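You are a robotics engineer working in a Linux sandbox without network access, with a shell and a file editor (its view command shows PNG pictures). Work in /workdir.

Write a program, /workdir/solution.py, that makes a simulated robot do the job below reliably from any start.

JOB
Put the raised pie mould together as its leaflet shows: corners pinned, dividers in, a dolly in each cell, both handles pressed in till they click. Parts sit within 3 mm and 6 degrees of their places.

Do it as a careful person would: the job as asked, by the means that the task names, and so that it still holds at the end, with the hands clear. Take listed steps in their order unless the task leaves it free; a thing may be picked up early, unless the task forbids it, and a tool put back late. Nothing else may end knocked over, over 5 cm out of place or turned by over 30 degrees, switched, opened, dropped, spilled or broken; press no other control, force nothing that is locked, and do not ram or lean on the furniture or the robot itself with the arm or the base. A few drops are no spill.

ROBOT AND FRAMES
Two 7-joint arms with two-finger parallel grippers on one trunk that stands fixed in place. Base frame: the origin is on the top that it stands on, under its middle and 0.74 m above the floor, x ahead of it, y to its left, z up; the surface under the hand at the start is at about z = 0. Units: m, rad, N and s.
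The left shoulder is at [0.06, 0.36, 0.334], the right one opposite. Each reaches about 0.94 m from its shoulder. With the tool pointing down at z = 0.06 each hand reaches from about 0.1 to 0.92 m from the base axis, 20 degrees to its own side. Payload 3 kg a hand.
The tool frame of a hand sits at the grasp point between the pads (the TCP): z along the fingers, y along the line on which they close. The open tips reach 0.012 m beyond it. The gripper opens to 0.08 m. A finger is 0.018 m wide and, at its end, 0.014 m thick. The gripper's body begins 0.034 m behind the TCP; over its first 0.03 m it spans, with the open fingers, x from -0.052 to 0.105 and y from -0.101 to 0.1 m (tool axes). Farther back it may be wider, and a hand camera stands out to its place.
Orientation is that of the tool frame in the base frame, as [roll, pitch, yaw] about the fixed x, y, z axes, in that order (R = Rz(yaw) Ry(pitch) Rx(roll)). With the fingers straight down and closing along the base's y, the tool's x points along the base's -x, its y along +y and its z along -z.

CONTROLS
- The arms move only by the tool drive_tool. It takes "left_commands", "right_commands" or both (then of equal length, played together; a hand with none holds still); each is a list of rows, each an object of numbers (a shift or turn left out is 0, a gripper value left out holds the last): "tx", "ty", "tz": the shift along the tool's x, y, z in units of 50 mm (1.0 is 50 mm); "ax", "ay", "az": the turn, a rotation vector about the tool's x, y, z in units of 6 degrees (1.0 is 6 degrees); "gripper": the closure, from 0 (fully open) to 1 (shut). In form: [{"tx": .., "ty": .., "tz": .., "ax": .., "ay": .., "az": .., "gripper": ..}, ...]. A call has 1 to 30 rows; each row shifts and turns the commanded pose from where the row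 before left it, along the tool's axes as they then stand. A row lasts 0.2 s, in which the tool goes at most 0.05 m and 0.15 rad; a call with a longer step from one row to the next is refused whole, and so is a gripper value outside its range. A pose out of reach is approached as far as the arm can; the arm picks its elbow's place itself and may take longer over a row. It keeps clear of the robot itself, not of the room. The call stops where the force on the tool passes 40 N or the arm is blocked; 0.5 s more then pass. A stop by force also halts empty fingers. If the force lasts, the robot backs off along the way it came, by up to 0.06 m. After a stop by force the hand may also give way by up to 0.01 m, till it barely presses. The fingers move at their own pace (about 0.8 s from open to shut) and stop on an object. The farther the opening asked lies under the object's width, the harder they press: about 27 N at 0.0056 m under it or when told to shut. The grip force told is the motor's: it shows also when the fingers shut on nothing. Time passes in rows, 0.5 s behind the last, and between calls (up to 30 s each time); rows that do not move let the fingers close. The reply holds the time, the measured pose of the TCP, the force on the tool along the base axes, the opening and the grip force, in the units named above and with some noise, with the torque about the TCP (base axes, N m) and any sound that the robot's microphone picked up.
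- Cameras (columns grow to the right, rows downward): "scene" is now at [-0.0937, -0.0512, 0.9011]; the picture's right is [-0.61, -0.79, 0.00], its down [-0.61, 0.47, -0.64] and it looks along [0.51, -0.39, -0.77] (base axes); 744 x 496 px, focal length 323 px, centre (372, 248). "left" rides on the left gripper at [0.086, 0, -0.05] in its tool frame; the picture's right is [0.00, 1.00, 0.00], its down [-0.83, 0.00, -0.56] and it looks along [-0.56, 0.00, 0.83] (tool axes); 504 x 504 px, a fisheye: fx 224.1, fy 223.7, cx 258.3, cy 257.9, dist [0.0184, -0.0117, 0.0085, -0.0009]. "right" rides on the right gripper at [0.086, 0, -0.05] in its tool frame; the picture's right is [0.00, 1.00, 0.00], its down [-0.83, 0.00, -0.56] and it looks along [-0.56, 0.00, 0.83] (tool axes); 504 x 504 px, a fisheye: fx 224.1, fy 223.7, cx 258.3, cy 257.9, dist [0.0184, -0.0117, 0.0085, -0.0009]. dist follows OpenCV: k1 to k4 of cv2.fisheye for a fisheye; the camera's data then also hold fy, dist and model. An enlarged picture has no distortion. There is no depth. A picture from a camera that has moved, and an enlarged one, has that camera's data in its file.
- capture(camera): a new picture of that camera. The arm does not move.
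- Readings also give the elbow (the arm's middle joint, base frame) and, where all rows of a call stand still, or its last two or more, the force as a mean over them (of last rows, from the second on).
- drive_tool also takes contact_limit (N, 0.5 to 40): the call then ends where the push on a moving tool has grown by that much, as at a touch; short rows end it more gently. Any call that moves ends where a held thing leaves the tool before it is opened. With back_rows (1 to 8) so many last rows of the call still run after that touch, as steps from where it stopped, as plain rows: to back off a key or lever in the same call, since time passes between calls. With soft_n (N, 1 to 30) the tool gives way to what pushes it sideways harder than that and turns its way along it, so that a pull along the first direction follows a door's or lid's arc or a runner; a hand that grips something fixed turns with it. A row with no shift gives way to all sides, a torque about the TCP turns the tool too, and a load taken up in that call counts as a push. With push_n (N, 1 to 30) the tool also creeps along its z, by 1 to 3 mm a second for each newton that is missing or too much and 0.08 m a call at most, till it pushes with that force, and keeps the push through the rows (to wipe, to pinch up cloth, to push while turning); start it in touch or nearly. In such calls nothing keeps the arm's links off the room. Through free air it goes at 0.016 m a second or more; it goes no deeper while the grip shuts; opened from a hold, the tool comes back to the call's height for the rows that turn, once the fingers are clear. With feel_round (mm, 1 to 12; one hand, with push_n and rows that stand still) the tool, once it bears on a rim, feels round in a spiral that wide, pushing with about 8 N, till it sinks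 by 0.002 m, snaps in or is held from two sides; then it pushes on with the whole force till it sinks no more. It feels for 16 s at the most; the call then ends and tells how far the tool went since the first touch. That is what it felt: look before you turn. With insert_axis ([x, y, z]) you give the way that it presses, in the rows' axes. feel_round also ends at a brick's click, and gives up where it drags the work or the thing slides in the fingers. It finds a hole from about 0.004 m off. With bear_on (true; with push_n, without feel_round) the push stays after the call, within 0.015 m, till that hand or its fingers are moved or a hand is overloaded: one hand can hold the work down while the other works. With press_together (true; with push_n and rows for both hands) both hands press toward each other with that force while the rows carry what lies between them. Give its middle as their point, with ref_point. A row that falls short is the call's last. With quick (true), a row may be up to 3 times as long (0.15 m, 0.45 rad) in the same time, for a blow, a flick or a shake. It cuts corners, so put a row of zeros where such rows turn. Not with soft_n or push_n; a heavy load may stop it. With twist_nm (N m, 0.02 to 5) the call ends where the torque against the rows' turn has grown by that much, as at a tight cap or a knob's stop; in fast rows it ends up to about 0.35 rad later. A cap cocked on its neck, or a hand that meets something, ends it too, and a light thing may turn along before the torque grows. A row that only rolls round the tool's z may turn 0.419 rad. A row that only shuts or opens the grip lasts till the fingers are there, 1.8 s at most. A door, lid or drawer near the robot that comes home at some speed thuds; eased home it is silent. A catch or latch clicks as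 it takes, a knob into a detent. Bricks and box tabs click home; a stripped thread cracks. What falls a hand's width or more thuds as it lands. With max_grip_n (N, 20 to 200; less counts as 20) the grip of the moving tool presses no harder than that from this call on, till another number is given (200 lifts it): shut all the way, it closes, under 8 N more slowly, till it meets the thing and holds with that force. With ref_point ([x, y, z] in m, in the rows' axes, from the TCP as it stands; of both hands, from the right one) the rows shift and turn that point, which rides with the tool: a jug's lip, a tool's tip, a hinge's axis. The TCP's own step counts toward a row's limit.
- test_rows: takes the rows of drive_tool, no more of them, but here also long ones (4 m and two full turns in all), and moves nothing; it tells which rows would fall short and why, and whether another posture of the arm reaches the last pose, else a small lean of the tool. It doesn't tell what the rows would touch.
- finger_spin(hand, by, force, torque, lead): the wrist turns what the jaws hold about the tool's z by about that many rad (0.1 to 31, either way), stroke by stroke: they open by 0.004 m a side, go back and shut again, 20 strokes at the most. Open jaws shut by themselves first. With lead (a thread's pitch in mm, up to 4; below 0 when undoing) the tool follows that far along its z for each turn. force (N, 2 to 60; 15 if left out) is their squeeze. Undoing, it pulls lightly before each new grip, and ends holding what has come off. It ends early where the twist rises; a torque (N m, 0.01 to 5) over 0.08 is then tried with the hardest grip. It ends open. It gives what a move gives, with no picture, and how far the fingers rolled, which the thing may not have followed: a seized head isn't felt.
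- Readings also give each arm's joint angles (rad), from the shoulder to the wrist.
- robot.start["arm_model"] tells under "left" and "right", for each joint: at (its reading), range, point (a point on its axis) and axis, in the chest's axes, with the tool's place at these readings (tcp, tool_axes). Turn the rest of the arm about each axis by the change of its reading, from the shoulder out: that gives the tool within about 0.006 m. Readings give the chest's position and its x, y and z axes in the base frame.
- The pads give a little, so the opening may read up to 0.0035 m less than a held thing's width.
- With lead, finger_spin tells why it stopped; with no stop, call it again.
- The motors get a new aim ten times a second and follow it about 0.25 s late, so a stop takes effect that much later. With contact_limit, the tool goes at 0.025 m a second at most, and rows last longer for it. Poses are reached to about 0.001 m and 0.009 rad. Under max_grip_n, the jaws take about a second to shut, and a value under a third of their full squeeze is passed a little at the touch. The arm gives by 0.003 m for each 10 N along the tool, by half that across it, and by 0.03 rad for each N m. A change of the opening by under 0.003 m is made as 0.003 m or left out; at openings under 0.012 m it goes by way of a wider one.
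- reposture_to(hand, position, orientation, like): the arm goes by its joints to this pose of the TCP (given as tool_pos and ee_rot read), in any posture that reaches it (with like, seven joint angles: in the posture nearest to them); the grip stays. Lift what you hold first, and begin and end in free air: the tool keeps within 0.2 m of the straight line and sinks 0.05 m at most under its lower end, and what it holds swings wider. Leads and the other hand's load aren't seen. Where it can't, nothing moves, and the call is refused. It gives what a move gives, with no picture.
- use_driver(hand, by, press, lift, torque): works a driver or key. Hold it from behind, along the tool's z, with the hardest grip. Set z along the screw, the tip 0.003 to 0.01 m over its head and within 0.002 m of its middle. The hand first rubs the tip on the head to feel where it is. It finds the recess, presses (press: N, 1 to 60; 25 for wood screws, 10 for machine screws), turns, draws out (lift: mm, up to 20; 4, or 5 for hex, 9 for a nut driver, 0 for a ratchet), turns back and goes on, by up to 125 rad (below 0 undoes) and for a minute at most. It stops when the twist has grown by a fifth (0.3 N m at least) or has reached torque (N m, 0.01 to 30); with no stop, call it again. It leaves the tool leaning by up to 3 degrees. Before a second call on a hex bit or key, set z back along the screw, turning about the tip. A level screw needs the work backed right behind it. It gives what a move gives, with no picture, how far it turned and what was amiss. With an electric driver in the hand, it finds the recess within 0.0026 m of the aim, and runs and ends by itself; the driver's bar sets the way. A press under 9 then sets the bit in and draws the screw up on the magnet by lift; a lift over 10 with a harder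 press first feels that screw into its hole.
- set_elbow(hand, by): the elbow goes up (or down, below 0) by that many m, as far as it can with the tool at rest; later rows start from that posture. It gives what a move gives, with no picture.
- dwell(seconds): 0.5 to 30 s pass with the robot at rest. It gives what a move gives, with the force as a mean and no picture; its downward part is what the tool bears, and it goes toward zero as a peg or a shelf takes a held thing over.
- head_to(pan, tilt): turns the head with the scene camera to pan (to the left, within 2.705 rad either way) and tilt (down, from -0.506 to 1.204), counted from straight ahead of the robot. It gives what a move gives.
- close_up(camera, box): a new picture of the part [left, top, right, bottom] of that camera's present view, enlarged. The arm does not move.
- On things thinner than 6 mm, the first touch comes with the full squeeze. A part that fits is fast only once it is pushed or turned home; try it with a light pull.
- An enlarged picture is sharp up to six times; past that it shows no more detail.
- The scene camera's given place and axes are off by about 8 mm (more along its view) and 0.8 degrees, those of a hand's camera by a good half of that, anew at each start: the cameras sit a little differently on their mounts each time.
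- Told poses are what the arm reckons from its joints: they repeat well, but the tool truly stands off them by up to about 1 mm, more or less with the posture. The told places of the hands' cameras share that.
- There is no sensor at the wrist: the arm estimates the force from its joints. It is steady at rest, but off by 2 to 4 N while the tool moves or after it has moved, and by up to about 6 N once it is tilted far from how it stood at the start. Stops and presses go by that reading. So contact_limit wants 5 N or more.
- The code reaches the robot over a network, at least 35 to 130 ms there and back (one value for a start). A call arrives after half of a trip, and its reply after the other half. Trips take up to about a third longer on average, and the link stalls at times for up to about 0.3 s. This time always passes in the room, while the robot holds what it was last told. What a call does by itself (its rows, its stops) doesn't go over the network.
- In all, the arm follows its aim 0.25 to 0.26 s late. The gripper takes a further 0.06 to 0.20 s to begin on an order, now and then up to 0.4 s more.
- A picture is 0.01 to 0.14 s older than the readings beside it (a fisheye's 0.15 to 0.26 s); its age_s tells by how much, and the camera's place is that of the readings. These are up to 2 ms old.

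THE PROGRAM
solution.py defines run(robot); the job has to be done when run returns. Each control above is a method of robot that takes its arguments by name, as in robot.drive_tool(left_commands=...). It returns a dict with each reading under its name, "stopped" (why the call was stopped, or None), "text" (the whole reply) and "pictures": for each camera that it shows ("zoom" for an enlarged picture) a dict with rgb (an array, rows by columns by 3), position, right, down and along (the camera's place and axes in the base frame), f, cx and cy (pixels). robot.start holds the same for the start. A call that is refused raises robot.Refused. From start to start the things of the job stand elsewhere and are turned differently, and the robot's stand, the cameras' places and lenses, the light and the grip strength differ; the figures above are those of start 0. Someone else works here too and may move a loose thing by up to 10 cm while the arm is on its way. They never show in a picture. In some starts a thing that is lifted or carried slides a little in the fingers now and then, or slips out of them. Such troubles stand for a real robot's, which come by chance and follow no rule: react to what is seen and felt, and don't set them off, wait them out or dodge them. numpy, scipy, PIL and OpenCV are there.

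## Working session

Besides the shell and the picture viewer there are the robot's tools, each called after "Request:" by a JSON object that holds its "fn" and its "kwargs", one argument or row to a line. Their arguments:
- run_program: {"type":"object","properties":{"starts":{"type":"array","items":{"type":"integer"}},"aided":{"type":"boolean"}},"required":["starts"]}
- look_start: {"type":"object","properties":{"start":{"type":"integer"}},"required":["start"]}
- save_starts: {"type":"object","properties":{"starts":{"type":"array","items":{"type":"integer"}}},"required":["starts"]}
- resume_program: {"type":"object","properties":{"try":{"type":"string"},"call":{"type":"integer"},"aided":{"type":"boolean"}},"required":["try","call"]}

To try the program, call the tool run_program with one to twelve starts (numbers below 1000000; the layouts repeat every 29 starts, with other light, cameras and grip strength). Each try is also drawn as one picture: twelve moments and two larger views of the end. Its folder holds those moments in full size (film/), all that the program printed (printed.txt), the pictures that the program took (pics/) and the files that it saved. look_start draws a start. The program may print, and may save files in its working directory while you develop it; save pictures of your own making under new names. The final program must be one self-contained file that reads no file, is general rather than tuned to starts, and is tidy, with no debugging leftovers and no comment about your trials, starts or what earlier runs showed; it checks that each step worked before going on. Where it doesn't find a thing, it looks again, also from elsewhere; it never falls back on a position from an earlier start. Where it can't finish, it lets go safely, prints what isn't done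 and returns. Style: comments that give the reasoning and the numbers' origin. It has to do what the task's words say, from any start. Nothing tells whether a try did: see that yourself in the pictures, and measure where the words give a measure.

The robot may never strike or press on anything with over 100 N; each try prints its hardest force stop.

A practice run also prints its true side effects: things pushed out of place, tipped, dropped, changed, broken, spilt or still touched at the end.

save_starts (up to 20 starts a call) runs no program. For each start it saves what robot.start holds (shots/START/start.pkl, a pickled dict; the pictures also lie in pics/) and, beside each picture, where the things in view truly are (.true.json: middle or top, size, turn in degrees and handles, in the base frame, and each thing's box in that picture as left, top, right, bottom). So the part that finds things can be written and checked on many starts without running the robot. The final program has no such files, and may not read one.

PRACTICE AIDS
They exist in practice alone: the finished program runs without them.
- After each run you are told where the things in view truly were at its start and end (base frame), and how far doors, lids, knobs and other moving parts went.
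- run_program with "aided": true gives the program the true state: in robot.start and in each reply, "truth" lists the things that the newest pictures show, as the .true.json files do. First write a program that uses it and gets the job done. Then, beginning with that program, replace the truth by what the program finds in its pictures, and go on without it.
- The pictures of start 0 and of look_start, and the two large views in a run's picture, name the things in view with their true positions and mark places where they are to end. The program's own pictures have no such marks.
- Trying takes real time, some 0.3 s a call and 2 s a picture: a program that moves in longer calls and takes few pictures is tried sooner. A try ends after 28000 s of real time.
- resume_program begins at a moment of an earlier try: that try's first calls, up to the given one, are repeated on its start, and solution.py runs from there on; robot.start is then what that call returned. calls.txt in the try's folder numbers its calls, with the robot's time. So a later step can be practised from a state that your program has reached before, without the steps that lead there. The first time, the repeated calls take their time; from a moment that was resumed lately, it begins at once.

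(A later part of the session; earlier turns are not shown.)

```bash
cd /workdir; sed -n 297,416p src/i_job.py
```

```text
        def grip():  # the pads set upright a part that leans in its slot
            return (part.pose if part.astray else upright(part.pose, plan.grip[2, 3])) @ plan.grip

        self.approach(backed(grip(), 0.028))
        view = arm.look(part.corners())
        fit = (scene.measure(part, [view], part.kind.play) if slotted else
               scene.measure_freely(part, [above, view], [part.pose], 1) if part.astray else
               scene.measure_on_table(part, [above, view]))
        if fit.support < self.bar - 0.15:  # this close, the hand's shadow takes some edges
            part.lost = self.failures > 0  # one poor look is not enough for that
            raise Trouble(f"the {part.name} is not under the fingers")
        slot = part.local
        stood = scene.rested(part, fit.pose)
        part.put(stood, part.holder)
        T, part.local = grip(), slot if slotted else part.local
        low = plan.pinch and scene.near_ground(fingertip(T))
        if not self.lower(backed(T, 0.004 * low), np.zeros(3), 0.0012):
            raise Trouble(f"the fingers met something at the {part.name}")
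        if low:  # a flat part is 3 or 4 mm high: the tips have to touch what it lies on
            arm.line(backed(arm.aim, -0.011), step=0.002, contact_limit=6)
            arm.line(arm.tool)
            note('   pinch', (arm.tool - T)[:3, 3] * 1000, arm.force)
        part.lost = True  # till the fingers have felt it
        self.shut(arm, plan)
        part.lost = False
        return stood

    def shut(self, arm, plan):
        """The pads give by up to 3.5 mm; a part that is pinched askew turns and gets narrower."""
        arm.open_to(0)
        note('   gap', arm.gap, arm.force)
        least = max(plan.width - (0.025 if plan.pinch else 0.0035), EMPTY)
        if not least < arm.gap < plan.width + 0.003:
            raise Trouble(f"the fingers shut to {arm.gap / MM:.1f} mm on the {plan.part.name}")

    def take(self, plan):
        arm, part = self.arm, plan.part
        stood = self.grasp(plan)
        if stood is None:
            return
        fallen, part.astray = part.astray, plan.pinch
        if plan.pinch:
            part.width = float(arm.gap)
            part.taken = squared(part.kind, inv(arm.tool) @ stood, part.width)
        else:  # the pads draw the part into their middle plane; within that it stays as it stood
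            miss = inv(arm.tool) @ stood @ plan.grip
            part.taken = pose(miss[:3, 3] * [1, 0, 1], turn_of(miss) * [0, 1, 0]) @ inv(plan.grip)
            part.width = plan.width
        part.put(arm.tool @ part.taken, arm)
        out = way_out(self.room(arm), arm.aim) if fallen else [backed(arm.aim, 0.028)]  # of a 26 mm hole
        note('   out', [(P - arm.aim)[:3, 3] for P in out[:2]]) if fallen else 0
        if not arm.line(*out, contact_limit=25):
            raise Trouble(f"the {part.name} did not come out freely")
        self.rise()
        self.feel_grip()

    def nudge(self, part):
        """Push a fallen part, or what hems it in, with the shut fingers, and see where it ends."""
        arm = self.arm
        part.nudges += 1
        if part.nudges > 8:
            raise Trouble(f"the {part.name} lies where the hand has no grip on it")
        thing, over, start, end = plan_nudge(self.scene, arm, part)
        note('NUDGE', thing.name, fingertip(start), (end - start)[:2, 3], start[:3, 2])
        arm.open_to(0)
        self.travel(over)
        self.locate(thing)
        self.approach(raised(start, 0.004))
        low = thing is part and self.scene.near_ground(fingertip(start))
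        arm.line(raised(start, -0.008 * low), step=0.002, contact_limit=6)
        self.scene.lose(part)
        thing.nudges += thing is not part
        way = (end - start)[:3, 3]
        arm.line(pose(way) @ arm.tool, contact_limit=TOUCH + (2 if thing is part else 8))
        arm.line(pose(-0.004 * unit(way)) @ arm.aim)
        self.rise()
        self.survey()

    def lay_down(self, part):
        """Lay a part on the bare table, with whichever hand and grip holds it."""
        arm = part.holder
        over, T = plan_lay_down(self.scene, arm, part)
        note('LAY DOWN', part.name, T[:3, 3])
        self.travel(over, arm)
        arm.line(backed(T, -0.005), contact_limit=TOUCH)
        self.scene.lose(part)
        arm.open_to(part.width + PUT_PLAY)
        if not arm.line(arm.over, step=0.01):
            raise Trouble("the hand was stopped on its way up")
        self.travel(REST, self.left)

    def leave(self, arm, width):
        """Open a hand that shares a part with the other one, and take it out of the way."""
        arm.open_to(width + TAKE_PLAY)
        if not (arm.line(drawn(arm.aim, 0.03), step=0.006) and arm.line(drawn(arm.aim, 0.07))):
            raise Trouble("the hands caught on each other")
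        self.travel(REST, arm)

    def pass_over(self, part):
        """Pass a part from the hand that holds it to the other one."""
        scene, giver, taker = self.scene, part.holder, part.holder.other
        self.see_hold(part)
        q, plan = plan_pass(scene, giver, part)
        if not plan:
            if not self.failures:  # one look may have misjudged the grip
                raise Trouble(f"the hands have no way to pass the {part.name}")
            self.lay_down(part)
            return self.survey()
        note('PASS', taker.name, plan.cost, plan.width, plan.grip[:3, 3], plan.grip[:3, 2], plan.pinch)
        self.travel(REST, taker)
        sighted = taker.calibrated or taker.calibrate()
        taker.open_to(plan.width + TAKE_PLAY)
        self.travel(q, giver)
        self.travel(plan.over_part, taker)
        taker.over = giver.over = None
        planned = part.pose @ plan.grip
        views = [self.see_hold(part)]
        T = part.pose @ plan.grip
        if apart(T, planned) > 0.005 or norm(turn_of(inv(planned) @ T)) > 0.1:
            note('STALE')
```

```bash
cd /workdir; cat src/h_robot.py; head -c 1500 runs/050_start192/moves.txt; wc runs/050_start192/moves.txt
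```

```text
# ----------------------------------------------------------------------- arm's drive

def told_camera(picture):
    T = pose(picture["position"])
    u, _, v = np.linalg.svd(np.stack([picture[k] for k in ("right", "down", "along")], 1))
    T[:3, :3] = u @ v
    return T


class Arm(Linkage):
    """One arm with its gripper and its camera."""

    def __init__(self, robot, name):
        super().__init__(name)
        self.robot, self.clicks, self.stop = robot, 0, ""
        self.read(robot.start)
        self.aim = self.tool  # rows count from the pose last commanded, not from the one reached
        self.over = None      # the pose from which the hand last came down
        self.lens = View(robot.start["pictures"][name], None)
        self.told_mount = inv(self.tool) @ told_camera(self.lens.data)
        self.mount, self.calibrated = self.told_mount, False

    @property
    def pose(self):
        """Lets the hand be the holder of a thing."""
        return self.tool

    def read(self, reply):
        position, angles, self.q, self.gap, self.force = (
            np.array(reply[f"{self.name}_{key}"], float)
            for key in ("tool_pos", "ee_rot", "joint angles", "finger_gap", "wrist_force"))
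        self.tool = pose(position, Rotation.from_euler("xyz", angles).as_rotvec())
        self.clicks += bool(re.search("heard:.*(snap|click)", reply["text"]))
        note('HEARD', re.search("heard:.*", reply["text"])[0], reply['time']) if 'heard:' in reply['text'] else 0
        _state['time'] = reply['time']  #dev

    def call(self, control, aim, **arguments):
        """Make one move; True unless something stopped it."""
        reply = control(**arguments)
        self.read(reply)
        self.other.gap = reply[f"{self.other.name}_finger_gap"]
        note('   stop at', (inv(aim) @ self.tool)[:3, 3] * 1000) if aim is not None and 'blocked' in (reply['stopped'] or '') else 0
        self.aim = self.tool if reply["stopped"] else aim
        self.stop = reply["stopped"] or ""
        note('FEEL', re.sub('(left|right)_.*|chest.*|head.*', '', reply['text']).replace('\n', ' '), self.force) if 'push_n' in arguments else 0
        note('STOP', reply['stopped'][:150], self.force, self.gap) if reply['stopped'] and 'as was asked' not in reply['stopped'] else 0
        return not reply["stopped"]

    def drive(self, rows, aim, **options):
        return self.call(self.robot.drive_tool, aim, **{f"{self.name}_commands": rows}, **options)

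    def line(self, *poses, step=0.02, tries=3, **options):
        """Go straight from pose to pose, by at most step metres a row; True unless stopped."""
        rows = []
        for before, T in zip((self.aim, *poses), poses):
            change = inv(before) @ T
            shift, turn = change[:3, 3], turn_of(change)
            count = min(int(max(norm(shift) / step, norm(turn) / 0.1)) + 1, 30 // len(poses))
            for i in range(count):
                row = np.r_[shift @ pose(turn=turn * i / count)[:3, :3] / 0.05, turn / np.radians(6)]
                rows.append(dict(zip(("tx", "ty", "tz", "ax", "ay", "az"), (row / count).tolist())))
        if self.drive(rows, poses[-1], **options):
            return True
        # Joints that stick in a slow move count as blocked.  Go on unless a limb is named:
        # what the hand meets is felt as a force.
        stalled = re.search(r"blocked(;| \(hand on)", self.stop) and norm(self.force) < 5
        if stalled and "contact_limit" in options and tries > 1:
            return self.line(poses[-1], step=step, tries=tries - 1, **options)
        return False

    def feel_in(self, force):
        """Press straight down and feel round by 3 mm for an opening; True if the tool sank in."""
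        before = self.tool
        stopped = not self.drive([{"tz": 0.0}] * 2, None, push_n=force, feel_round=3,
                                 insert_axis=(-self.tool[2, :3]).tolist())
        self.aim = self.tool
        if not stopped:  # only a stop makes the commanded pose known again
            self.line(raised(self.aim, -0.012), step=0.002, contact_limit=6)
        return before[2, 3] - self.tool[2, 3] > 0.002

    def open_to(self, gap):
        self.drive([{"gripper": float(np.clip(1 - gap / 0.08, 0, 1))}], self.aim)

    def go(self, q, splits=3):
        """Go to a posture by the joints; False if the arm chose another one for that pose.

        A move that swings too wide or too low for one call is halved.  So is one that the
        robot refuses, as it does where the way leads through a singular posture.
        """
        frames = self.chain(np.linspace(self.q, q, 9))
        T, way = frames[-1, 8], frames[:, 8, :3, 3]
        swing = norm(way - np.linspace(way[0], way[-1], 9)).max()
        sag = way[[0, -1], 2].min() - way[:, 2].min()
        free = None
        if swing < 0.17 and sag < 0.035:  # the task allows 0.2 and 0.05 m
            with contextlib.suppress(self.robot.Refused):
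                angles = Rotation.from_matrix(T[:3, :3]).as_euler("xyz")
                free = self.call(self.robot.reposture_to, T, hand=self.name, like=q.tolist(),
                                 position=T[:3, 3].tolist(), orientation=angles.tolist())
            note('refused', self.q, q) if free is None else 0
        if free is None and splits:
            return self.go((self.q + q) / 2, splits - 1) and self.go(q, splits - 1)
        if free is None:  # so short a piece is as good as straight
            free = self.line(T)
        if not free:
            self.shunned.append(q)
            raise Trouble("the arm was stopped on its way")
        off = norm(self.balls(self.chain(self.q)) - self.balls(frames[-1])).max()
        note('off posture', self.q - q, off) if off > .015 else 0
        return off < 0.03

    def look(self, at=None):
        """A picture of the hand camera: all of it, or enlarged round the given points."""
        if at is None:
            picture = self.robot.capture(camera=self.name)["pictures"][self.name]
        else:
            uv = self.lens.pixels(apply(inv(self.tool @ self.mount), at))
            # The palm fills the picture from row 430 down.
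            low, high = np.clip(uv.min(0) - 15, 40, 350), np.clip(uv.max(0) + 15, 120, (464, 425))
            if max(high - low) > 330:  # an enlargement that wide is coarser than the fisheye
                return self.look()
            reply = self.robot.close_up(camera=self.name, box=np.r_[low, high].round().tolist())
            picture = reply["pictures"]["zoom"]
        camera = told_camera(picture) @ inv(self.told_mount) @ self.mount
        view = View(picture, camera, hand_shapes(self.gap, inv(self.mount))[:3]
                    + hand_shapes(self.other.gap, inv(camera) @ self.other.tool))
        keep(self, view)
        return view

    def calibrate(self):
        """Find where the camera truly sits from its pictures of the hand; True if that worked."""
        views = []
        for gap in (0.08, 0.04):
            self.open_to(gap)
            views.append((self.look(), draw_hand_edges(self.gap)))
        fingers = apply(self.tool, np.array([(0, -0.03, 0.02), (0, 0.03, -0.03)]))
        views.append((self.look(fingers), views[-1][1]))
        mount = self.told_mount
        for spread in ((5, 5, 8, 8, 8, 8), (1, 1, 2, 8, 8, 8)):  # the task's figures, in mm and mrad
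            fit = Fit([(view, edges, lambda x: inv(mount @ moved(x)), []) for view, edges in views],
                      np.array(spread) * 0.001)
            mount = mount @ moved(fit.x)
            note('calibrate', (fit.x * 1000).round(1), fit.support)
        if fit.support > SURE:
            self.mount, self.calibrated = mount, True
        return self.calibrated
0 left 0.00 1.50 0.48 0.602 0.138 0.082 1.946 -0.014 1.058 0.689 0.602 -0.3 0.0 2.1 0.0 1.3 0.689 0.548 -0.302 0.045 2.103 0.016 1.295 0.677
0 left 1.50 1.90 0.01 0.548 -0.302 0.045 2.103 0.016 1.295 0.677 0.0 -0.5 0.0 1.85 0.0 1.8 0.0 0.0 -0.499 0.002 1.848 -0.002 1.801 -0.002
0 right 3.40 1.30 0.02 -0.229 -0.562 -0.003 2.578 -0.003 1.127 -0.23 -0.186 -0.378 0.039 2.404 -0.031 1.413 -0.142 -0.209 -0.379 0.061 2.403 -0.024 1.41 -0.147
4 right 7.10 2.40 0.38 -0.209 -0.379 0.061 2.403 -0.023 1.41 -0.147 0.296 -0.277 0.104 2.311 0.144 1.387 0.346 0.281 -0.274 0.12 2.309 0.145 1.391 0.346
5 right 9.50 2.70 0.04 0.281 -0.274 0.12 2.309 0.145 1.391 0.346 0.843 0.179 -0.032 1.791 0.226 1.386 0.745 0.845 0.175 -0.037 1.796 0.229 1.382 0.742
6 right 12.20 3.90 0.15 0.845 0.175 -0.037 1.796 0.229 1.382 0.742 -0.385 -0.196 -0.131 2.231 -0.174 1.372 -0.453 -0.361 -0.197 -0.152 2.232 -0.175 1.372 -0.45
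7 right 39.00 3.20 0.02 -0.363 -0.197 -0.154 2.232 -0.176 1.37 -0.452 1.097 -0.278 -0.06 2.738 -0.019 0.882 0.022 1.059 -0.276 -0.019 2.735 -0.007 0.885 0.012
9 right 53.60 2.40 0.02 1.072 -0.274 -0.035 2.733 -0.012 0.887 0.014 0.072 -0.166 -0.477 2.642 0.16 0.735 1.03 0.106 -0.168 -0.513 2.641 0.15 0.737 1.033
13 right 87.20 1.10 0.01 0.094 -0.168 -0.49 2.642 0.15 0.728 1.044 -0.022 -0.185 -0.327 2.693 -0.095 0.628 1.282 -0.044 -0.183 -0.307 2.695 -0.087 0.627 1.276
16 right 105.40 3.20 0.02 -0.005 -0.145 -0.328 2.649 -0.08 0.639 1.285 1.55 -0.405 -0.539 2.796 -0.167 1.317 0.171 1.487 -0.3   814  21164 126162 runs/050_start192/moves.txt
```

```bash
cd /workdir; grep -n "STOP" runs/050_start192/log.txt | head -5; awk '$1>=152 && $1<=156' runs/050_start192/moves.txt; grep -n "STOP" runs/039_start136/log.txt | head; awk '$1>=191 && $1<=194' runs/039_start136/moves.txt
```

```text
195:[33] STOP stopped in row 2 (right hand): it sank and bears again, or is held from two sides; the commanded pose is now the measured one [3.7 4.4 0.6] 0.0041
337:[74] STOP stopped in row 4 (right hand): the held thing left the tool; the commanded pose is now the measured one [ 1.4  3.9 -0.1] 0.0
700:[114] STOP stopped in row 2 (right hand): it sank and bears again, or is held from two sides; the commanded pose is now the measured one [-1.9  1.1  1.7] 0.0481
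733:[123] STOP stopped (right hand): the held thing left the tool; the commanded pose is now the measured one [0.  2.9 1. ] 0.0
946:[155] STOP stopped (right hand): the force on the tool passed its limit at 72 N (the readings are from after the stop); the commanded pose is now the measured on [-0.5  3.4  2.5] 0.0475
152 right 1256.30 3.20 0.05 0.84 0.18 -0.031 1.791 0.229 1.386 0.744 -0.385 -0.196 -0.131 2.231 -0.174 1.372 -0.453 -0.382 -0.197 -0.134 2.232 -0.173 1.368 -0.452
153 right 1265.00 2.60 0.25 -0.382 -0.197 -0.134 2.232 -0.173 1.368 -0.45 0.549 0.208 -1.144 2.306 0.728 1.274 -0.722 0.494 0.19 -1.084 2.304 0.709 1.262 -0.707
153 right 1267.60 1.40 0.00 0.494 0.19 -1.084 2.304 0.709 1.262 -0.707 0.87 0.606 -1.458 2.431 1.162 1.187 -1.028 0.857 0.553 -1.438 2.433 1.129 1.143 -1.009
153 right 1269.00 1.50 0.00 0.857 0.553 -1.438 2.433 1.129 1.143 -1.009 1.066 1.036 -1.718 2.602 1.265 1.163 -1.322 1.073 0.99 -1.721 2.606 1.243 1.126 -1.318
155 right 1281.80 4.50 2.31 1.079 0.981 -1.717 2.599 1.227 1.115 -1.309 1.308 0.551 -1.576 2.906 2.166 0.527 -2.344 1.316 0.607 -1.564 2.916 2.154 0.572 -2.295
155 right 1286.30 1.10 0.00 1.316 0.607 -1.564 2.916 2.154 0.572 -2.295 1.338 0.506 -1.451 2.952 2.283 0.524 -2.377 1.344 0.579 -1.517 2.939 2.201 0.559 -2.3
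155 left 1288.20 0.90 0.01 -0.002 -0.503 0.0 1.852 0.002 1.798 0.0 0.0 -0.5 0.0 1.85 0.0 1.8 0.0 0.0 -0.501 0.0 1.852 0.0 1.799 -0.002
155 right 1289.10 3.70 1.03 1.344 0.579 -1.517 2.939 2.201 0.559 -2.3 1.668 0.652 -2.409 2.573 2.742 0.118 -1.827 1.604 0.696 -2.325 2.59 2.63 0.143 -1.655
155 right 1292.80 3.10 0.00 1.604 0.696 -2.325 2.59 2.63 0.143 -1.655 0.72 0.134 -1.143 2.464 1.357 0.775 -1.057 0.668 0.12 -1.089 2.466 1.354 0.757 -1.056
155 right 1295.90 2.90 0.00 0.668 0.12 -1.089 2.466 1.354 0.757 -1.056 -0.186 -0.378 0.039 2.404 -0.031 1.413 -0.142 -0.176 -0.375 0.03 2.402 -0.035 1.412 -0.14
156 right 1298.80 1.80 0.04 -0.176 -0.375 0.03 2.402 -0.035 1.412 -0.14 0.296 -0.277 0.104 2.311 0.144 1.387 0.346 0.291 -0.279 0.11 2.313 0.145 1.384 0.344
263:[38] STOP stopped in row 2 (right hand): it sank and bears again, or is held from two sides; the commanded pose is now the measured one [-0.9  0.2 -0.9] 0.0065
296:[47] STOP stopped in row 2 (right hand): it sank and bears again, or is held from two sides; the commanded pose is now the measured one [-0.1  0.5  5.3] 0.004
1190:[186] STOP stopped in row 2 (right hand): it sank and bears again, or is held from two sides; the commanded pose is now the measured one [-1.3  1.1 -0.1] 0.048
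1217:[193] STOP stopped (right hand): the force on the tool passed its limit at 86 N (the readings are from after the stop); the commanded pose is now the measured on [-0.2 -0.1 -0.6] 0.058
1220:[193] STOP stopped in row 1 (right hand): the arm was blocked; the commanded pose is now the measured one [-1.  -1.1  0.6] 0.065awk: fatal: cannot open file `runs/039_start136/moves.txt' for reading: No such file or directory
```

```bash
cd /workdir; cat src/f_arm.py
```

```text
# ------------------------------------------------------------------- arm's geometry
# The right arm of robot.start["arm_model"], as Denavit-Hartenberg rows (a, d, sin alpha).

FOOT = flat(0.06, -0.36, 0.001)
ROWS = ((0, 0.333, 0), (0, 0, -1), (0, 0.316, 1), (0.0825, 0, 1),
        (-0.0825, 0.384, -1), (0, 0, 1), (0.088, 0, 1))
TOOL = flat(z=0.207)
SIGN, ZERO = np.array([1, 1, 1, -1, 1, -1, 1]), np.array([0, 0, 0, 0, 0, PI, PI])
LOW = np.array([-2.862, -1.727, -2.862, 0.105, -2.862, -0.575, -3.647])
HIGH = np.array([2.862, 1.727, 2.862, 3.036, 2.862, 3.124, 2.076])
JOINT_ROOM = 0.03
REST = np.array([0, -0.5, 0, 1.85, 0, 1.8, 0])  # hand 0.6 m up, above the other arm's work

# Its outline as chains of balls: (joint frame, radius, from, to, how many), in mm.
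LIMBS = ((0, 75, (-80, 35, 30), (-80, -35, 30), 2), (0, 76, (0, 0, 20), (0, 0, 50), 2),
         (0, 64, (0, 0, 90), (0, 0, 120), 2),
         (1, 60, (0, 0, -180), (0, 0, -150), 2), (1, 60, (0, 0, -120), (0, -80, 0), 5),
         (2, 60, (0, 0, -40), (0, 0, 40), 3), (2, 60, (0, 0, 80), (0, -120, 0), 5),
         (2, 60, (0, -170, 0), (0, -170, 0), 1), (3, 60, (0, 0, -90), (82, 55, 0), 4),
         (4, 60, (0, 0, 0), (0, 0, 0), 1), (4, 60, (0, 0, 55), (-82, 80, 0), 4),
         (5, 58, (0, 0, -260), (0, 35, -180), 3), (5, 42, (0, 75, -140), (0, 90, -50), 4),
         (5, 55, (0, 75, 0), (0, 10, 0), 3), (6, 52, (44, 0, 0), (44, 0, 0), 1),
         (7, 50, (0, 0, -20), (0, 0, 85), 4))
BALL_FRAME = np.concatenate([[frame] * n for frame, _, _, _, n in LIMBS])
BALL_RADIUS = np.concatenate([[radius] * n for _, radius, _, _, n in LIMBS]) * MM
BALL_MIDDLE = np.concatenate([np.linspace(a, b, n) for _, _, a, b, n in LIMBS]) * MM


def link(i, angle):
    a, d, sin_alpha = ROWS[i]
    c, s = np.cos(angle), np.sin(angle)
    T = np.tile(flat(z=d), np.shape(angle) + (1, 1))
    T[..., 0, 0], T[..., 0, 1], T[..., 1, 0], T[..., 1, 1] = c, -s, s, c
    return pose((a, 0, 0), (sin_alpha * PI / 2, 0, 0)) @ T


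def joint_room(q):
    return np.minimum(q - LOW, HIGH - q).min(-1)


class Linkage:
    """Kinematics of one arm; the left one is the mirror image of the right."""

    def __init__(self, name):
        self.name = name
        self.side = np.array([1, 1 if name == "right" else -1, 1])
        self.mirror = np.outer([*self.side, 1], [*self.side, 1])
        self.q, self.gap, self.other = REST, 0.08, None
        self.shunned = []  # postures in which the arm did not do as it was told

    def chain(self, q):
        """Frames of the foot, the seven joints and the tool, for one posture or many."""
        angle = np.asarray(q) * SIGN + ZERO
        frames = [np.tile(FOOT, angle.shape[:-1] + (1, 1))]
        for i in range(7):
            frames.append(frames[-1] @ link(i, angle[..., i]))
        return np.stack(frames + [frames[-1] @ TOOL], -3) * self.mirror

    def beside(self, q, gap):
        """A stand-in for this arm, for whom the other one has another posture and opening."""
        arm, other = copy.copy(self), copy.copy(self.other)
        arm.other, other.q, other.gap = other, q, gap
        return arm

    def balls(self, frames):
        at = frames[..., BALL_FRAME, :, :]
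        return (at[..., :3, :3] @ (BALL_MIDDLE * self.side)[..., None])[..., 0] + at[..., :3, 3]

    def postures(self, T, count=130):
        """Postures that put the tool at T: closed form for each of many angles of joint 7."""
        T = T * self.mirror
        t7 = np.tile(np.linspace(LOW[6], HIGH[6], count) + PI, 4)
        wrist_over, shoulder = np.repeat([0, 0, 1, 1], count), np.repeat([1, -1, 1, -1], count)
        R6 = T[:3, :3] @ link(6, t7)[:, :3, :3].swapaxes(1, 2)
        wrist = (T @ inv(TOOL))[:3, 3] - ROWS[6][0] * R6[:, :, 0]
        v = np.einsum("nij,ni->nj", R6, raised(FOOT, ROWS[0][1])[:3, 3] - wrist)
        upper, crank, fore = ROWS[2][1], ROWS[3][0], ROWS[4][1]
        l1, l2 = np.hypot(upper, crank), np.hypot(fore, crank)
        with np.errstate(invalid="ignore"):  # out of reach gives NaN, which fails the last test
            t4 = np.arccos((l1 ** 2 + l2 ** 2 - norm(v) ** 2) / (2 * l1 * l2))
            t4 -= PI + np.arctan2(crank, upper) + np.arctan2(crank, fore)
            a = crank - crank * np.cos(t4) - upper * np.sin(t4)
            b = crank * np.sin(t4) - upper * np.cos(t4) - fore
            t5 = np.arcsin(v[:, 2] / a)
            t5 = np.where(wrist_over, PI - t5, t5)
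            t6 = np.arctan2(b, a * np.cos(t5)) - np.arctan2(v[:, 1], v[:, 0])
            R3 = R6 @ (link(3, t4) @ link(4, t5) @ link(5, t6))[:, :3, :3].swapaxes(1, 2)
            t2 = shoulder * np.arccos(np.clip(R3[:, 2, 2], -1, 1))
            t1 = np.arctan2(shoulder * R3[:, 1, 2], shoulder * R3[:, 0, 2])
            t3 = np.arctan2(shoulder * R3[:, 2, 1], -shoulder * R3[:, 2, 0])
            q = (np.stack([t1, t2, t3, t4, t5, t6, t7], 1) - ZERO) * SIGN
            q = wrap(q - (LOW + HIGH) / 2) + (LOW + HIGH) / 2
            return q[joint_room(q) > JOINT_ROOM]

    def follow(self, q, T):
        """Postures after a short straight move to T by least joint motion, as drive_tool goes."""
        for _ in range(3):
            F = self.chain(q) * self.mirror
            axes, tool, goal = F[:, 1:8, :3, 2] * SIGN[:, None], F[:, 8], T * self.mirror
            J = np.concatenate([np.cross(axes, tool[:, None, :3, 3] - F[:, 1:8, :3, 3]), axes], 2)
            turn = np.cross(tool[:, :3, :3], goal[None, :3, :3], axis=1).sum(2) / 2
            miss = np.concatenate([goal[:3, 3] - tool[:, :3, 3], turn], 1)[..., None]
            q = q + (J @ np.linalg.solve(J.swapaxes(1, 2) @ J + 1e-6 * np.eye(6), miss))[..., 0]
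        return q


# ------------------------------------------------------------------------ free room

class Boxes:
    """Boxes with their middles, axes and half sizes."""

    def __init__(self, middle, axes, half):
        self.middle, self.axes, self.half = middle, axes, half

    @staticmethod
    def of(items):
        rows = [(apply(T, (low + high) / 2), T[:3, :3], (high - low) / 2)
                for shape, T in items for low, high in shape.boxes]
        return Boxes(*map(np.array, zip(*rows)))

    def to_points(self, points):
        """Distance from each point to the nearest box."""
        local = points @ np.hstack(self.axes) - (self.middle[:, None] @ self.axes).ravel()
        beyond = np.maximum(abs(local) - self.half.ravel(), 0) ** 2
        return np.sqrt((beyond[..., 0::3] + beyond[..., 1::3] + beyond[..., 2::3]).min(-1))

    def lowest(self, poses):
        """Height of the lowest corner, for each pose of these boxes."""
        up = poses[:, 2, :3]
        reach = (abs(up @ self.axes) * self.half[:, None]).sum(2)
        return (self.middle @ up.T - reach).min(0) + poses[:, 2, 3]

    def to_boxes(self, other, poses, enough=0.04):
        """For each pose of the other boxes, a lower bound on their distance from these."""
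        middle = other.middle @ poses[:, :3, :3].swapaxes(1, 2) + poses[:, None, :3, 3]
        local = middle @ np.hstack(self.axes) - (self.middle[:, None] @ self.axes).ravel()
        local = local.reshape(*middle.shape[:2], -1, 3)
        rough = norm(np.maximum(abs(local) - self.half, 0)) - norm(other.half)[:, None]
        n, i, j = np.nonzero(rough < enough)
        R = self.axes[j].swapaxes(1, 2) @ poses[n, :3, :3] @ other.axes[i]
        d, mine, theirs = local[n, i, j], self.half[j], other.half[i]
        gap_a = abs(d) - mine - (abs(R) @ theirs[..., None])[..., 0]
        gap_b = abs(d[:, None] @ R)[:, 0] - theirs - (mine[:, None] @ abs(R))[:, 0]
        out = np.full(len(poses), enough)
        np.minimum.at(out, n, np.maximum(norm(np.maximum(gap_a, 0)), norm(np.maximum(gap_b, 0))))
        return out


def hand_shapes(gap, tool=np.eye(4)):
    fingers = [(FINGER, tool @ flat(yaw=k * PI) @ flat(y=gap / 2)) for k in (0, 1)]
    return fingers + [(PALM, tool), (CAMERA, tool)]


@functools.cache
def hand_boxes(gap):
    return Boxes.of(hand_shapes(gap))


class Room:
    """How much free room an arm has among the things, with an opening and perhaps a load."""

    def __init__(self, scene, arm, gap, without=None, load=None):
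        self.arm = arm
        fixed = Shape()
        fixed.block((-2000, 2000), (-2000, scene.side / MM - 15), (0, 2000))  # side wall
        fixed.block((scene.back / MM, 2000), (-2000, 2000), (0, 2000))        # back wall
        fixed.block((-2000, -400), (-2000, 2000), (0, 2000))                  # behind, unseen
        fixed.block((100, 700), (scene.left / MM, 900), (0, 50))              # the other kit
        resting = arm.other.chain(arm.other.q)
        self.other = arm.other.balls(resting)
        large = [(fixed, np.eye(4)), (MAST, np.eye(4))] + hand_shapes(arm.other.gap, resting[8])
        small = [(TABLE, np.eye(4))]
        for thing in scene.present():
            if thing.shape is LEAFLET:
                large += thing.bulk()
            elif without is None or without not in (thing, thing.holder):
                small += thing.bulk()
        self.large, self.small = Boxes.of(large), Boxes.of(small)
        self.hand = Boxes.of(hand_shapes(gap) + ([load] if load else []))
        self.body = Boxes.of(hand_shapes(gap)[2:])

    def for_hand(self, tools):
        """Room round the hand; less is counted near the large things, which are known roughly."""
        return np.minimum(self.large.to_boxes(self.hand, tools, 0.044) - 0.004,
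                          self.small.to_boxes(self.hand, tools))

    def for_arm(self, frames):
        """Room between the arm and the things, the other arm, itself and its own hand."""
        balls, r = self.arm.balls(frames), BALL_RADIUS
        trunk, moving = BALL_FRAME <= 2, BALL_FRAME > 0
        wrist, before_wrist = slice(-12, None), slice(0, -9)
        room = (self.large.to_points(balls[:, moving]) - r[moving]).min(1)
        n, k = np.nonzero((balls[..., 2] - r < 0.15) & ~trunk)
        np.minimum.at(room, n, self.small.to_points(balls[n, k]) - r[k])
        itself = norm(balls[:, wrist, None] - balls[:, None, trunk]) - r[trunk] - r[wrist, None]
        other = cdist(balls[:, ~trunk].reshape(-1, 3), self.other) - r
        other = other.min(1).reshape(len(balls), -1) - r[~trunk]
        both = np.concatenate([balls[:, before_wrist], self.other + 0 * balls], 1)
        both = (both - frames[:, 8, None, :3, 3]) @ frames[:, 8, :3, :3]
        # The drive stops by itself where palm or camera come within 35 mm of the robot.
        hand = np.minimum(self.hand.to_points(both), self.body.to_points(both) - 0.024)
        hand = hand - np.r_[r[before_wrist], r]
        return np.min([room, itself.min((1, 2)), other.min(1), hand.min(1)], 0)
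```

```bash
cd /workdir; cat src/g_plan.py
```

```text
# -------------------------------------------------------------------------- planning

ARM_ROOM = 0.014   # the balls stand for the arm to within about 6 mm
HAND_ROOM = 0.002  # straight above a measured part the hand keeps its line to 1 mm
LIFT = 0.13        # takes a part well over the tallest thing, a dolly in its cell (103 mm)

# Leans of the hand, best first.  A slight one shows the camera a part's lower end, a strong
# one reaches nearer to the arm's foot or keeps the hand off a wall.
LEANS = (0.2, 0.1, 0.0, 0.3, -0.1, 0.45, -0.2, 0.6, -0.35, 0.8, -0.5, 1.0, -0.7, 1.15, 1.3)


def strain(room, q):
    """How unwelcome postures are: near a joint's end or near anything; inf if too near."""
    free, joints = room.for_arm(room.arm.chain(q)), joint_room(q)
    cost = (np.maximum(0.06 - free, 0) / 0.03) ** 2 + (np.maximum(0.3 - joints, 0) / 0.2) ** 2
    for posture in room.arm.shunned:
        cost += 5 * (abs(q - posture).max(1) < 0.4)
    return np.where((free > ARM_ROOM) & (joints > JOINT_ROOM), cost, np.inf)


def backed(T, by):
    """A tool pose drawn back: straight up, or as steeply as slanting pads allow."""
    closing = T[:3, 1]
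    return pose(by * unit(Z - closing * closing[2] * (abs(closing[2]) > 0.15))) @ T


def drawn(T, by):
    """A tool pose drawn back along the fingers."""
    return T @ flat(z=-by)


def descents(room, T, least, back=backed):
    """Postures, at least `least` back from T, from which the tool goes straight to it."""
    found = [np.zeros((0, 8))]
    free = room.for_hand(np.array([back(T, z) for z in np.linspace(0, LIFT, 16)])).min()
    q = room.arm.postures(T) if free > HAND_ROOM else []
    cost = np.zeros(len(q))
    for z in np.linspace(0, LIFT, 5):
        if not len(q):
            break
        before, q = q, room.arm.follow(q, back(T, z))
        # Near a singular posture the elbow swings far, or flips, in a short move of the tool.
        swing = abs(q - before).max(1) / 0.4
        flip = 0.45 / np.hypot(np.sin(q[:, 1]), np.cos(q[:, 2]))
        cost = np.maximum(cost, strain(room, q) + swing ** 4 + flip ** 4)
        q, cost = q[cost < 9], cost[cost < 9]
        if z >= least:
            found.append(np.c_[q, cost + 10 * (LIFT - z) + (0.002 / free) ** 2])
    found = np.vstack(found)
    return found[:, :7], found[:, 7]


@functools.cache
def grips(kind):
    """(cost, tool on the part, width between the pads) of every grip, the handiest first."""
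    part, body = Boxes.of([(kind.shape, np.eye(4))]), Boxes.of(hand_shapes(0)[2:])
    found = []
    for (rank, lean), hold in itertools.product(enumerate(LEANS), kind.holds):
        corner = 10.3 * np.cos(lean) + 8.9 * abs(np.sin(lean))  # of a fingertip, below the TCP
        hand = (pose((hold.shift * MM, 0, 0), (hold.slant, 0, 0))
                @ in_mm(0, 0, corner - (4 if hold.slant else 0)) @ hand_down(0, lean))
        for yaw in np.arange(0, 360, 22.5 if hold.heading is None else 180) + (hold.heading or 0):
            grip = in_mm(0, 0, hold.floor, yaw) @ hand
            if part.to_boxes(body, grip[None])[0] > 0.004:
                cost = 0.15 * (rank + hold.floor - kind.holds[0].floor)
                cost += hold.cost + 0.1 * abs(hold.shift) + 3 * abs(hold.slant)
                found.append((cost, grip, hold.width * MM))
    return sorted(found, key=lambda row: row[0])


TAKE_PLAY, PUT_PLAY = 0.010, 0.007  # opening beyond the part's width


def fingertip(T):
    """Middle of the lower edge of the shut fingertips."""
    return min(apply(T, np.array([(-9, 0, 11.5), (9, 0, 11.5)]) * MM), key=lambda P: P[2])


def early(kind, grip):
    """How far above its place a part is let go because the fingers are in its way."""
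    return max(kind.sunk + 0.0015 - fingertip(grip)[2], 0)


class Way:
    """One end of a transfer: descents of the hand round a part, worked out once each."""

    def __init__(self, scene, arm, part, play, least):
        self.room = functools.cache(lambda width: Room(scene, arm, width + play, without=part))
        self.least, self.known = least, {}

    def __call__(self, T, width):
        key = width, *T.round(4).ravel()
            self.known[key] = descents(self.room(width), T, self.least)


def way_to_take(scene, arm, part):
    return Way(scene, arm, part, TAKE_PLAY, 0.05)


def way_to_put(scene, arm, part):
    return Way(scene, arm, part, PUT_PLAY, part.kind.gates[0] + 0.02)


# grip: the tool on the part.  place: the part on its new holder (None: the table).  over_part and
# over_place: postures straight above the two.  pinch: the grip is only fit to pass the part on.
Plan = collections.namedtuple("Plan", "cost part grip width over_part holder place over_place pinch",
                              defaults=(None, None, None, False))


def plan_transfer(scene, arm, part, holder, places):
    """The best grip and postures to take a part to one of some places, or None."""
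    kind, best = part.kind, None
    taking, putting = way_to_take(scene, arm, part), way_to_put(scene, arm, part)
    held = part.holder is arm
    places = [place @ turn for place in places for turn in kind.symmetries()]
    for extra, grip, width in [(0, inv(part.local), part.width)] if held else grips(kind):
        if best and best.cost < extra + 0.6:
            continue
        take, take_cost = (arm.q[None], np.zeros(1)) if held else taking(part.pose @ grip, width)
        above = early(kind, grip)
        for place in places if len(take) else ():
            put, put_cost = putting(raised(pose_of(holder) @ place @ grip, above), width)
            if len(put):
                travel = abs(take - arm.q).max(1)[:, None] + 2 * abs(take[:, None] - put).max(2)
                cost = take_cost[:, None] + 1.5 * put_cost + 0.15 * travel + extra
                i, j = np.unravel_index(cost.argmin(), cost.shape)
                if not best or cost[i, j] < best.cost:
                    best = Plan(cost[i, j], part, grip, width, take[i], holder, place, put[j])
    return best


def plan_press(scene, arm, part):
    """A posture from which the shut fingertips go straight down onto a part's top."""
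    room = Room(scene, arm, 0, without=part)
    top = apply(part.pose, part.shape.bounds()[1] * [0, 0, 1])
    for lean, yaw in itertools.product(LEANS, yaw_of(part.pose) + np.arange(8) * PI / 4):
        T = hand_down(yaw, lean)
        q, cost = descents(room, pose(top - fingertip(T)) @ T, 0.05)
        if len(q):
            return q[cost.argmin()]
    raise Trouble(f"the hand has no way to press on the {part.name}")


def floor_room(scene, thing, poses):
    """Free table round a thing if it stood at each of the poses."""
    ends = Shape()
    ends.block((-2000, 2000), (-2000, scene.side / MM), (0, 50))
    ends.block((-2000, 2000), (scene.left / MM, 2000), (0, 50))
    ends.block((-2000, 0), (-2000, 2000), (0, 50))
    ends.block((0, 132), (-425, -295), (0, 50))  # the arm's foot
    others = [(other.shape, other.pose) for other in scene.present()
              if other is not thing and not other.holder]
    body = Boxes.of([(thing.shape, np.eye(4))])
    return Boxes.of(others + [(ends, np.eye(4))]).to_boxes(body, np.array(poses))


def free_spots(scene, part, count):
    """(holder, pose on it) where a part can be set down for a while."""
    spots = scene.seats(part)
    if part.kind in (DOLLY, HANDLE):  # these stand on the bare table, best well off the foot
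        ring = [on_table(FOOT) @ flat(yaw=yaw) @ flat(reach) for reach in (0.35, 0.3, 0.4, 0.25)
                for yaw in sorted(np.arange(-1.5, 1.5, 0.15), key=abs)]
        spots += [(None, T) for T, free in zip(ring, floor_room(scene, part, ring)) if free > 0.03]
    return spots[:count]


def plan_relay(scene, arm, part, places):
    """A transfer to a free spot from which another grip takes the part on to its place."""
    for holder, T in free_spots(scene, part, 12):
        later, twin = scene.imagine()
        twin[part].put(pose_of(holder) @ T, None)
        if plan_transfer(later, arm, twin[part], later.base, places):
            plan = plan_transfer(scene, arm, part, holder, [T])
            if plan:
                return plan
    return None


def excess_strain(scene, arm, part, slots, place):
    """0 if a part goes from one of the slots to a place with ease, up to 30 if not at all."""
    taking, putting, least = way_to_take(scene, arm, part), way_to_put(scene, arm, part), 30
    for extra, grip, width in grips(part.kind):
        if least <= max(extra - 3.5, 0):
            break
        cost = putting(place @ grip, width)[1].min(initial=99) + max(extra, 1.5) - 4
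        if cost < least:
            direct = any(len(taking(slot @ grip, width)[1]) for slot in slots)
            least = min(least, cost + (0 if direct else 8 if part.kind is HANDLE else 20))
    return max(least, 0)


def hardship(scene, arm, T, enough=np.inf):
    """How hard the outer places still to be filled are to reach if the base stands at T."""
    later, total = scene.imagine()[0], 0
    later.base.put(T, None)
    for kind in ORDER:
        slots = [part.pose for part in later.loose(kind)]
        for part, place in zip(later.loose(kind), later.open_places(kind)):
            if kind in (SHORT, LONG, HANDLE) and total < enough:
                total += excess_strain(later, arm, part, slots, T @ place)
            part.put(T @ place, later.base)
    return total


def tow_path(start, change):
    return [start @ flat(*change * share) for share in np.linspace(0, 1, 7)[1:]]


def plan_tow(scene, arm, part):
    """A grip on a part in the base to drag the base by, if that makes the rest easier."""
    base, best = scene.base, None
    steps = np.arange(-0.15, 0.151, 0.015)
    # A part at the base's end can only pull it lengthwise; a long wall is near its middle.
    sideways, turns = (steps, np.arange(-0.45, 0.46, 0.15)) if part.kind is LONG else ([0], [0])
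    changes = np.array(list(itertools.product(steps, sideways, [0], turns)))
    ends = np.array([base.pose @ flat(*change) for change in changes])
    price = 4 + 40 * norm(changes[:, :2]) + 10 * abs(changes[:, 3])
    # A quick guess at the hardship, to pick the few moves that are worth working out.
    spots = (ends[:, None] @ np.array(HANDLE.places + LONG.places))[..., :2, 3]
    crowding = (np.maximum(0.225 - norm(spots - FOOT[:2, 3]), 0)
                + np.maximum(scene.side + 0.15 - spots[..., 1], 0)).sum(1)
    needed = min(floor_room(scene, base, [base.pose])[0], 0.008) - 0.001
    free = np.flatnonzero(floor_room(scene, base, ends) > needed)
    least = hardship(scene, arm, base.pose)
    for i in sorted(free, key=lambda i: price[i] + 300 * crowding[i])[:25]:
        path = tow_path(base.pose, changes[i])
        if price[i] < least and floor_room(scene, base, path).min() > needed:
            cost = price[i] + hardship(scene, arm, ends[i], least - price[i])
            plan = cost < least and plan_drag(scene, arm, part, path)
            if plan:
                least, best = cost, plan
    note('tow', least, best and (inv(base.pose) @ best.place)[:2, 3], best and yaw_of(inv(base.pose) @ best.place))
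    return best


def plan_drag(scene, arm, part, path):
    """The handiest grip on a part in the base with which the arm can follow the base's path."""
    taking, rows, best = way_to_take(scene, arm, part), grips(part.kind), None
    if part.kind is LONG and not scene.loose(PIN):  # the pinned mould is held across both walls
        rows = [(extra, flat(y=-0.032) @ grip, 0.068) for extra, grip, _ in rows]
    for extra, grip, width in rows:
        over, cost = taking(part.pose @ grip, width)
        room = Room(scene, arm, width + TAKE_PLAY, without=scene.base)
        tools = [T @ part.local @ grip for T in [scene.base.pose] + path]
        tools.append(backed(tools[-1], 0.05))
        if len(over) and room.for_hand(np.array(tools[1:])).min() > 0.007:
            q = over
            for T in tools:
                q = arm.follow(q, T)
                cost = np.maximum(cost, strain(room, q))
            cost = cost + extra + 0.3 * abs(over - arm.q).max(1)
            if cost.min() < (best.cost if best else np.inf):
                best = Plan(cost.min(), part, grip, width, over[cost.argmin()], None, path[-1])
    return best


def plan_move(scene, arm, parts):
    """A transfer of one of some like parts: to its place, or else to a spot on the way."""
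    places = scene.open_places(parts[0].kind) if parts else []
    plans = itertools.chain(
        (plan_transfer(scene, arm, part, scene.base, [T]) for T in places for part in parts),
        (plan_relay(scene, arm, part, places) for part in parts))
    return next(filter(None, plans), None)


class Route:
    """Finds postures between which the arm can go by its joints without touching anything."""

    # Room for the arm, room for the hand, height of the hand's or the load's lowest corner.
    NEEDS = np.array([0.025, 0.02, 0.125])

    def __init__(self, room, start, goal):
        self.room, self.ends = room, np.array([start, goal])
        self.at_ends = self.margins(self.ends) - [0.002, 0.001, 0.004]

    def margins(self, q):
        frames = self.room.arm.chain(q)
        return np.c_[self.room.for_arm(frames), self.room.for_hand(frames[:, 8]),
                     self.room.hand.lowest(frames[:, 8])]

    def reach(self, a, b, ease):
        """Share of the line from a to b that is free; near a tight end less room has to do."""
        line = np.linspace(a, b, int(norm(b - a) / 0.04) + 3)
        away = np.maximum(cdist(line, self.ends) - 0.05, 0)[..., None] * [0.03, 0.03, 0.1]
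        needs = np.minimum(self.NEEDS * (1 - 0.4 * ease), (self.at_ends + away * (1 - ease)).min(1))
        for first in range(0, len(line), 24):
            piece = slice(first, first + 24)
            free = (self.margins(line[piece]) > needs[piece]).all(1)
            if not free.all():
                return max(first + free.argmin() - 1, 0) / len(line)
        return 1

    def find(self):
        """Grow a tree from each end towards random postures till they meet, then cut corners."""
        trees = [[[end]] for end in self.ends]
        for attempt in range(3000):
            ease, side = min(attempt / 600, 0.85), attempt % 2
            aim = self.ends[1]
            if attempt:
                about = self.ends[0] + RNG.random() * (self.ends[1] - self.ends[0])
                scatter = RNG.normal(size=7) * RNG.uniform(0.1, min(0.3 + attempt / 60, 1.5))
                aim = np.clip(about + scatter, LOW + 0.12, HIGH - 0.12)
            for tree in trees[side], trees[1 - side]:
                branch = tree[norm(np.array([b[-1] for b in tree]) - aim).argmin()]
                share = self.reach(branch[-1], aim, ease)
                if share == 0:
                    break
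                aim = aim if share == 1 else branch[-1] + 0.8 * share * (aim - branch[-1])
                tree.append(branch + [aim])
            if share == 1:
                note('route', attempt)
                return self.shortened(trees[0][-1] + trees[1][-1][-2::-1], ease)
        raise Trouble("the arm has no free way")

    def shortened(self, path, ease):
        """Leave out the postures that are not needed and pull the others in."""
        def free(*postures):
            return all(self.reach(a, b, ease) == 1 for a, b in zip(postures, postures[1:]))

        out, i = path[:1], 0
        while i < len(path) - 1:
            i = next(j for j in range(len(path) - 1, i, -1) if j == i + 1 or free(path[i], path[j]))
            out.append(path[i])
        for joints, i in itertools.product([1, *np.eye(7)] * 2, range(1, len(out) - 1)):
            nearer = out[i] + 0.5 * joints * ((out[i - 1] + out[i + 1]) / 2 - out[i])
            if free(out[i - 1], nearer, out[i + 1]):
                out[i] = nearer
        return out[1:]
```

```bash
cd /workdir; cat tools/dev.py | head -70; sed -n 935,952p runs/050_start192/log.txt | cut -c1-260; grep -n "" runs/050_start192/calls.txt | sed -n 618,628p | cut -c1-300
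```

```text
import pickle,sys,time
import glob
note=print
for f in sorted(glob.glob('/workdir/src/*.py')): exec(compile(open(f).read(),f,'exec'))
np.set_printoptions(precision=3,suppress=True,linewidth=200)
def told(p):
    T=np.eye(4);R=np.stack([p['right'],p['down'],p['along']],1);u,_,v=np.linalg.svd(R);T[:3,:3]=u@v;T[:3,3]=p['position'];return T
def tool(r,h):
    T=np.eye(4);T[:3,:3]=Rotation.from_euler('xyz',r[h+'_ee_rot']).as_matrix();T[:3,3]=r[h+'_tool_pos'];return T
def six(x): return pose(x[:3],x[3:6])
def draw(view,items,sc=2,txt=''):
    im=cv2.resize((255*(view.rgb/255.)**.75).astype(np.uint8),None,fx=sc,fy=sc,interpolation=cv2.INTER_CUBIC)
    for k,(shape,T,scr) in enumerate(items):
        for u in seen_edges(view,shape,T,scr)[1]:
            x,y=np.rint((u+.5)*sc-.5).astype(int); im[y,x]=[(0,255,0),(255,0,255),(0,255,255),(255,255,0)][k%4]
    cv2.putText(im,txt,(3,14),0,.45,(255,255,0))
    return im
def sheet(ims,cols,f='/workdir/view/a.png'):
    h=max(i.shape[0] for i in ims);w=max(i.shape[1] for i in ims)
    ims=[np.pad(i,((0,h-i.shape[0]),(0,w-i.shape[1]),(0,0))) for i in ims]
    while len(ims)%cols: ims.append(ims[0]*0)
    cv2.imwrite(f,np.vstack([np.hstack(ims[i:i+cols]) for i in range(0,len(ims),cols)])[...,::-1])
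def dimfit(make,dims,sig,sights,spread,x0=None,its=(4,3,2,1.5,1,1)):
    "sights: (view, place(x), screens); joint fit of dims (dict, mm) and x"
    keys=list(sig);x=np.zeros(len(spread)) if x0 is None else x0.copy();d0=dict(dims);dims=dict(dims)
    for gate in its:
        sh=make(**dims);alt=[make(**{**dims,k:dims[k]+1e-4}) for k in keys];A=[];r=[];w=[]
        for view,place,scr in sights:
            T=place(x);eye=inv(T)[:3,3];con=lambda s:s.points+s.radius[:,None]*unit(np.cross(s.along,s.points-eye))
            P,uv,run=seen_edges(view,sh,T,scr)
            if not len(P): continue
            from scipy.spatial import cKDTree
            idx=cKDTree(con(sh)).query(P)[1];n=run[:,::-1]*[-1,1]
            J=[((view.pixels(apply(place(x+d),P))-uv)*n).sum(1)/1e-6 for d in 1e-6*np.eye(len(x))]+[((view.pixels(apply(T,con(s)[idx]))-uv)*n).sum(1)/1e-4 if len(s.points)==len(sh.points) else 0*idx for s in alt]
            c=edge_strength(view,uv,run,np.full(len(P),10.),81);l,m,rr=c[:,:-2],c[:,1:-1],c[:,2:]
            wh=(np.arange(1,80)-40+np.clip((rr-l)/np.maximum(2*(2*m-l-rr),1e-9),-1,1))/4
            near=((m>l)&(m>=rr))*m*m/(m*m+.035**2)*np.exp(-.5*(wh/gate)**2);k=near.argmax(1);i=np.arange(len(P))
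            A.append(np.stack(J,1));r.append(wh[i,k]);w.append(near[i,k])
        A,r,w=map(np.concatenate,(A,r,w));pr=np.r_[spread,[sig[k] for k in keys]]**-2.
        H=(A.T*w)@A+np.diag(pr);s=np.linalg.solve(H,(A.T*w)@r-pr*np.r_[x,[dims[k]-d0[k] for k in keys]])
        x+=s[:len(x)]
        for k,v in zip(keys,s[len(x):]): dims[k]+=v
    print('support %.2f rms %.2f'%(w.mean(),np.sqrt((w*r*r).sum()/w.sum())),' '.join('%s=%.2f(%.2f)'%(k,dims[k],e) for k,e in zip(keys,np.sqrt(np.diag(np.linalg.inv(H)))[len(x):])))
    return dims,x
sys.path.insert(0,'/workdir/tools')
from plot import truth
def tpose(t): return flat(*t['centre'][:2],t['foot_top_z'][0],np.radians(t['yaw']))
def calview(p,run):
    M,Mn=pickle.load(open('/workdir/exp/mount.pkl','rb'))[run,p['hand']];return View(p,told(p)@inv(Mn)@M)
keep=lambda *a:None
SH={'leaflet':LEAFLET,'base':BASE,'rack':RACK,'block':BLOCK,'tray':TRAY,**{k.name:k.shape for k in ORDER}};KD={k.name:k for k in ORDER}
def shots(run):
    d=sorted(glob.glob(f'/workdir/runs/*{run}/shots.pkl'))[-1][:-4]
    return [s for f in sorted(glob.glob(d+'*.pkl')) for s in pickle.load(open(f,'rb'))]
def sview(s):
    return View({**s['data'],'rgb':cv2.imdecode(s['png'],1)},s['camera'],[(sh,inv(s['mount'])@T) for sh,T in hand_shapes(s['gap'])[:3]])
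def sscene(s):
    sc=Scene();sc.things=[Thing(n,SH[n],T,None,KD.get(n)) for n,T,h in s['things']]
    for t,(n,T,h) in zip(sc.things,s['things']):
        t.held=h=='right'
        if h and h not in('left','right'): t.put(T,next(o for o in sc.things if o.name==h))
    for t,f in zip(sc.things,s.get('flags',[])): t.lost,t.astray,t.home=f
    if s['room']: sc.side,sc.back,sc.left=s['room']
    return sc
def overlay(v,sc,scale=1.5,txt=''):
    it=[(t.shape,inv(v.camera)@t.pose) for t in sc.things]
    return draw(v,[(*a,v.hand+[b for b in it if b is not a]) for a in it],scale,txt)
def state(run,i,S={}):
    "scene and arms of a shot"
    if run not in S: S[run]=shots(run)
[153]    fit block  [ -3.3   2.4   0.2  -0.3  -0.1 -18.3] sup 0.81 0.82 n 269
[153]    fit handle  [-0.3  0.1 -0.   0.6 -0.1  7.2] sup 0.72 0.77 n 59
[153] MOVE handle base [0.12 0.  ] cost 11.9 lean -0.10 [ 1.1  1.  -1.7  2.6  1.3  1.2 -1.3] [ 1.3  0.5 -1.5  3.   2.3  0.5 -2.4] t 1259.5
[153] route 7
[153] off posture [-0.013 -0.053  0.02   0.002 -0.033 -0.044  0.019] 0.016285604155749225
[154]    fit block  [ 1.2  1.  -0.8  1.5  4.2 -2. ] sup 0.65 0.65 n 578
[155]    fit handle  [-0.2  2.1  0.2  4.6 -1.6 15. ] sup 0.65 0.66 n 225
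[155]       miss [-0.1  0.  -0.3] lag [-0.8  0.2] [2. 4. 1.] [1.  1.8 0.7]
[155]    gap 0.0475 [1.  1.8 0.7]
[155] route 417
[155] off posture [ 0.008  0.056  0.012  0.01  -0.012  0.045  0.049] 0.019553621839782896
[155] STOP stopped (right hand): the force on the tool passed its limit at 72 N (the readings are from after the stop); the commanded pose is now the measured on [-0.5  3.4  2.5] 0.0475
[155] TROUBLE the arm was stopped on its way
[155] route 0
[155] route 95
[155] off posture [-0.064  0.044  0.084  0.017 -0.112  0.025  0.172] 0.025479042307135397
[156] route 0
[157] route 0
618:618 1276.5 s drive_tool
619:619 1278.3 s drive_tool
620:620 1280.0 s drive_tool
621:621 1281.8 s drive_tool
622:622 1286.3 s reposture_to
623:623 1287.4 s reposture_to
624:624 1288.2 s drive_tool
625:625 1289.1 s reposture_to
626:626 1292.8 s reposture_to
627:627 1295.9 s reposture_to
628:628 1298.8 s reposture_to
```

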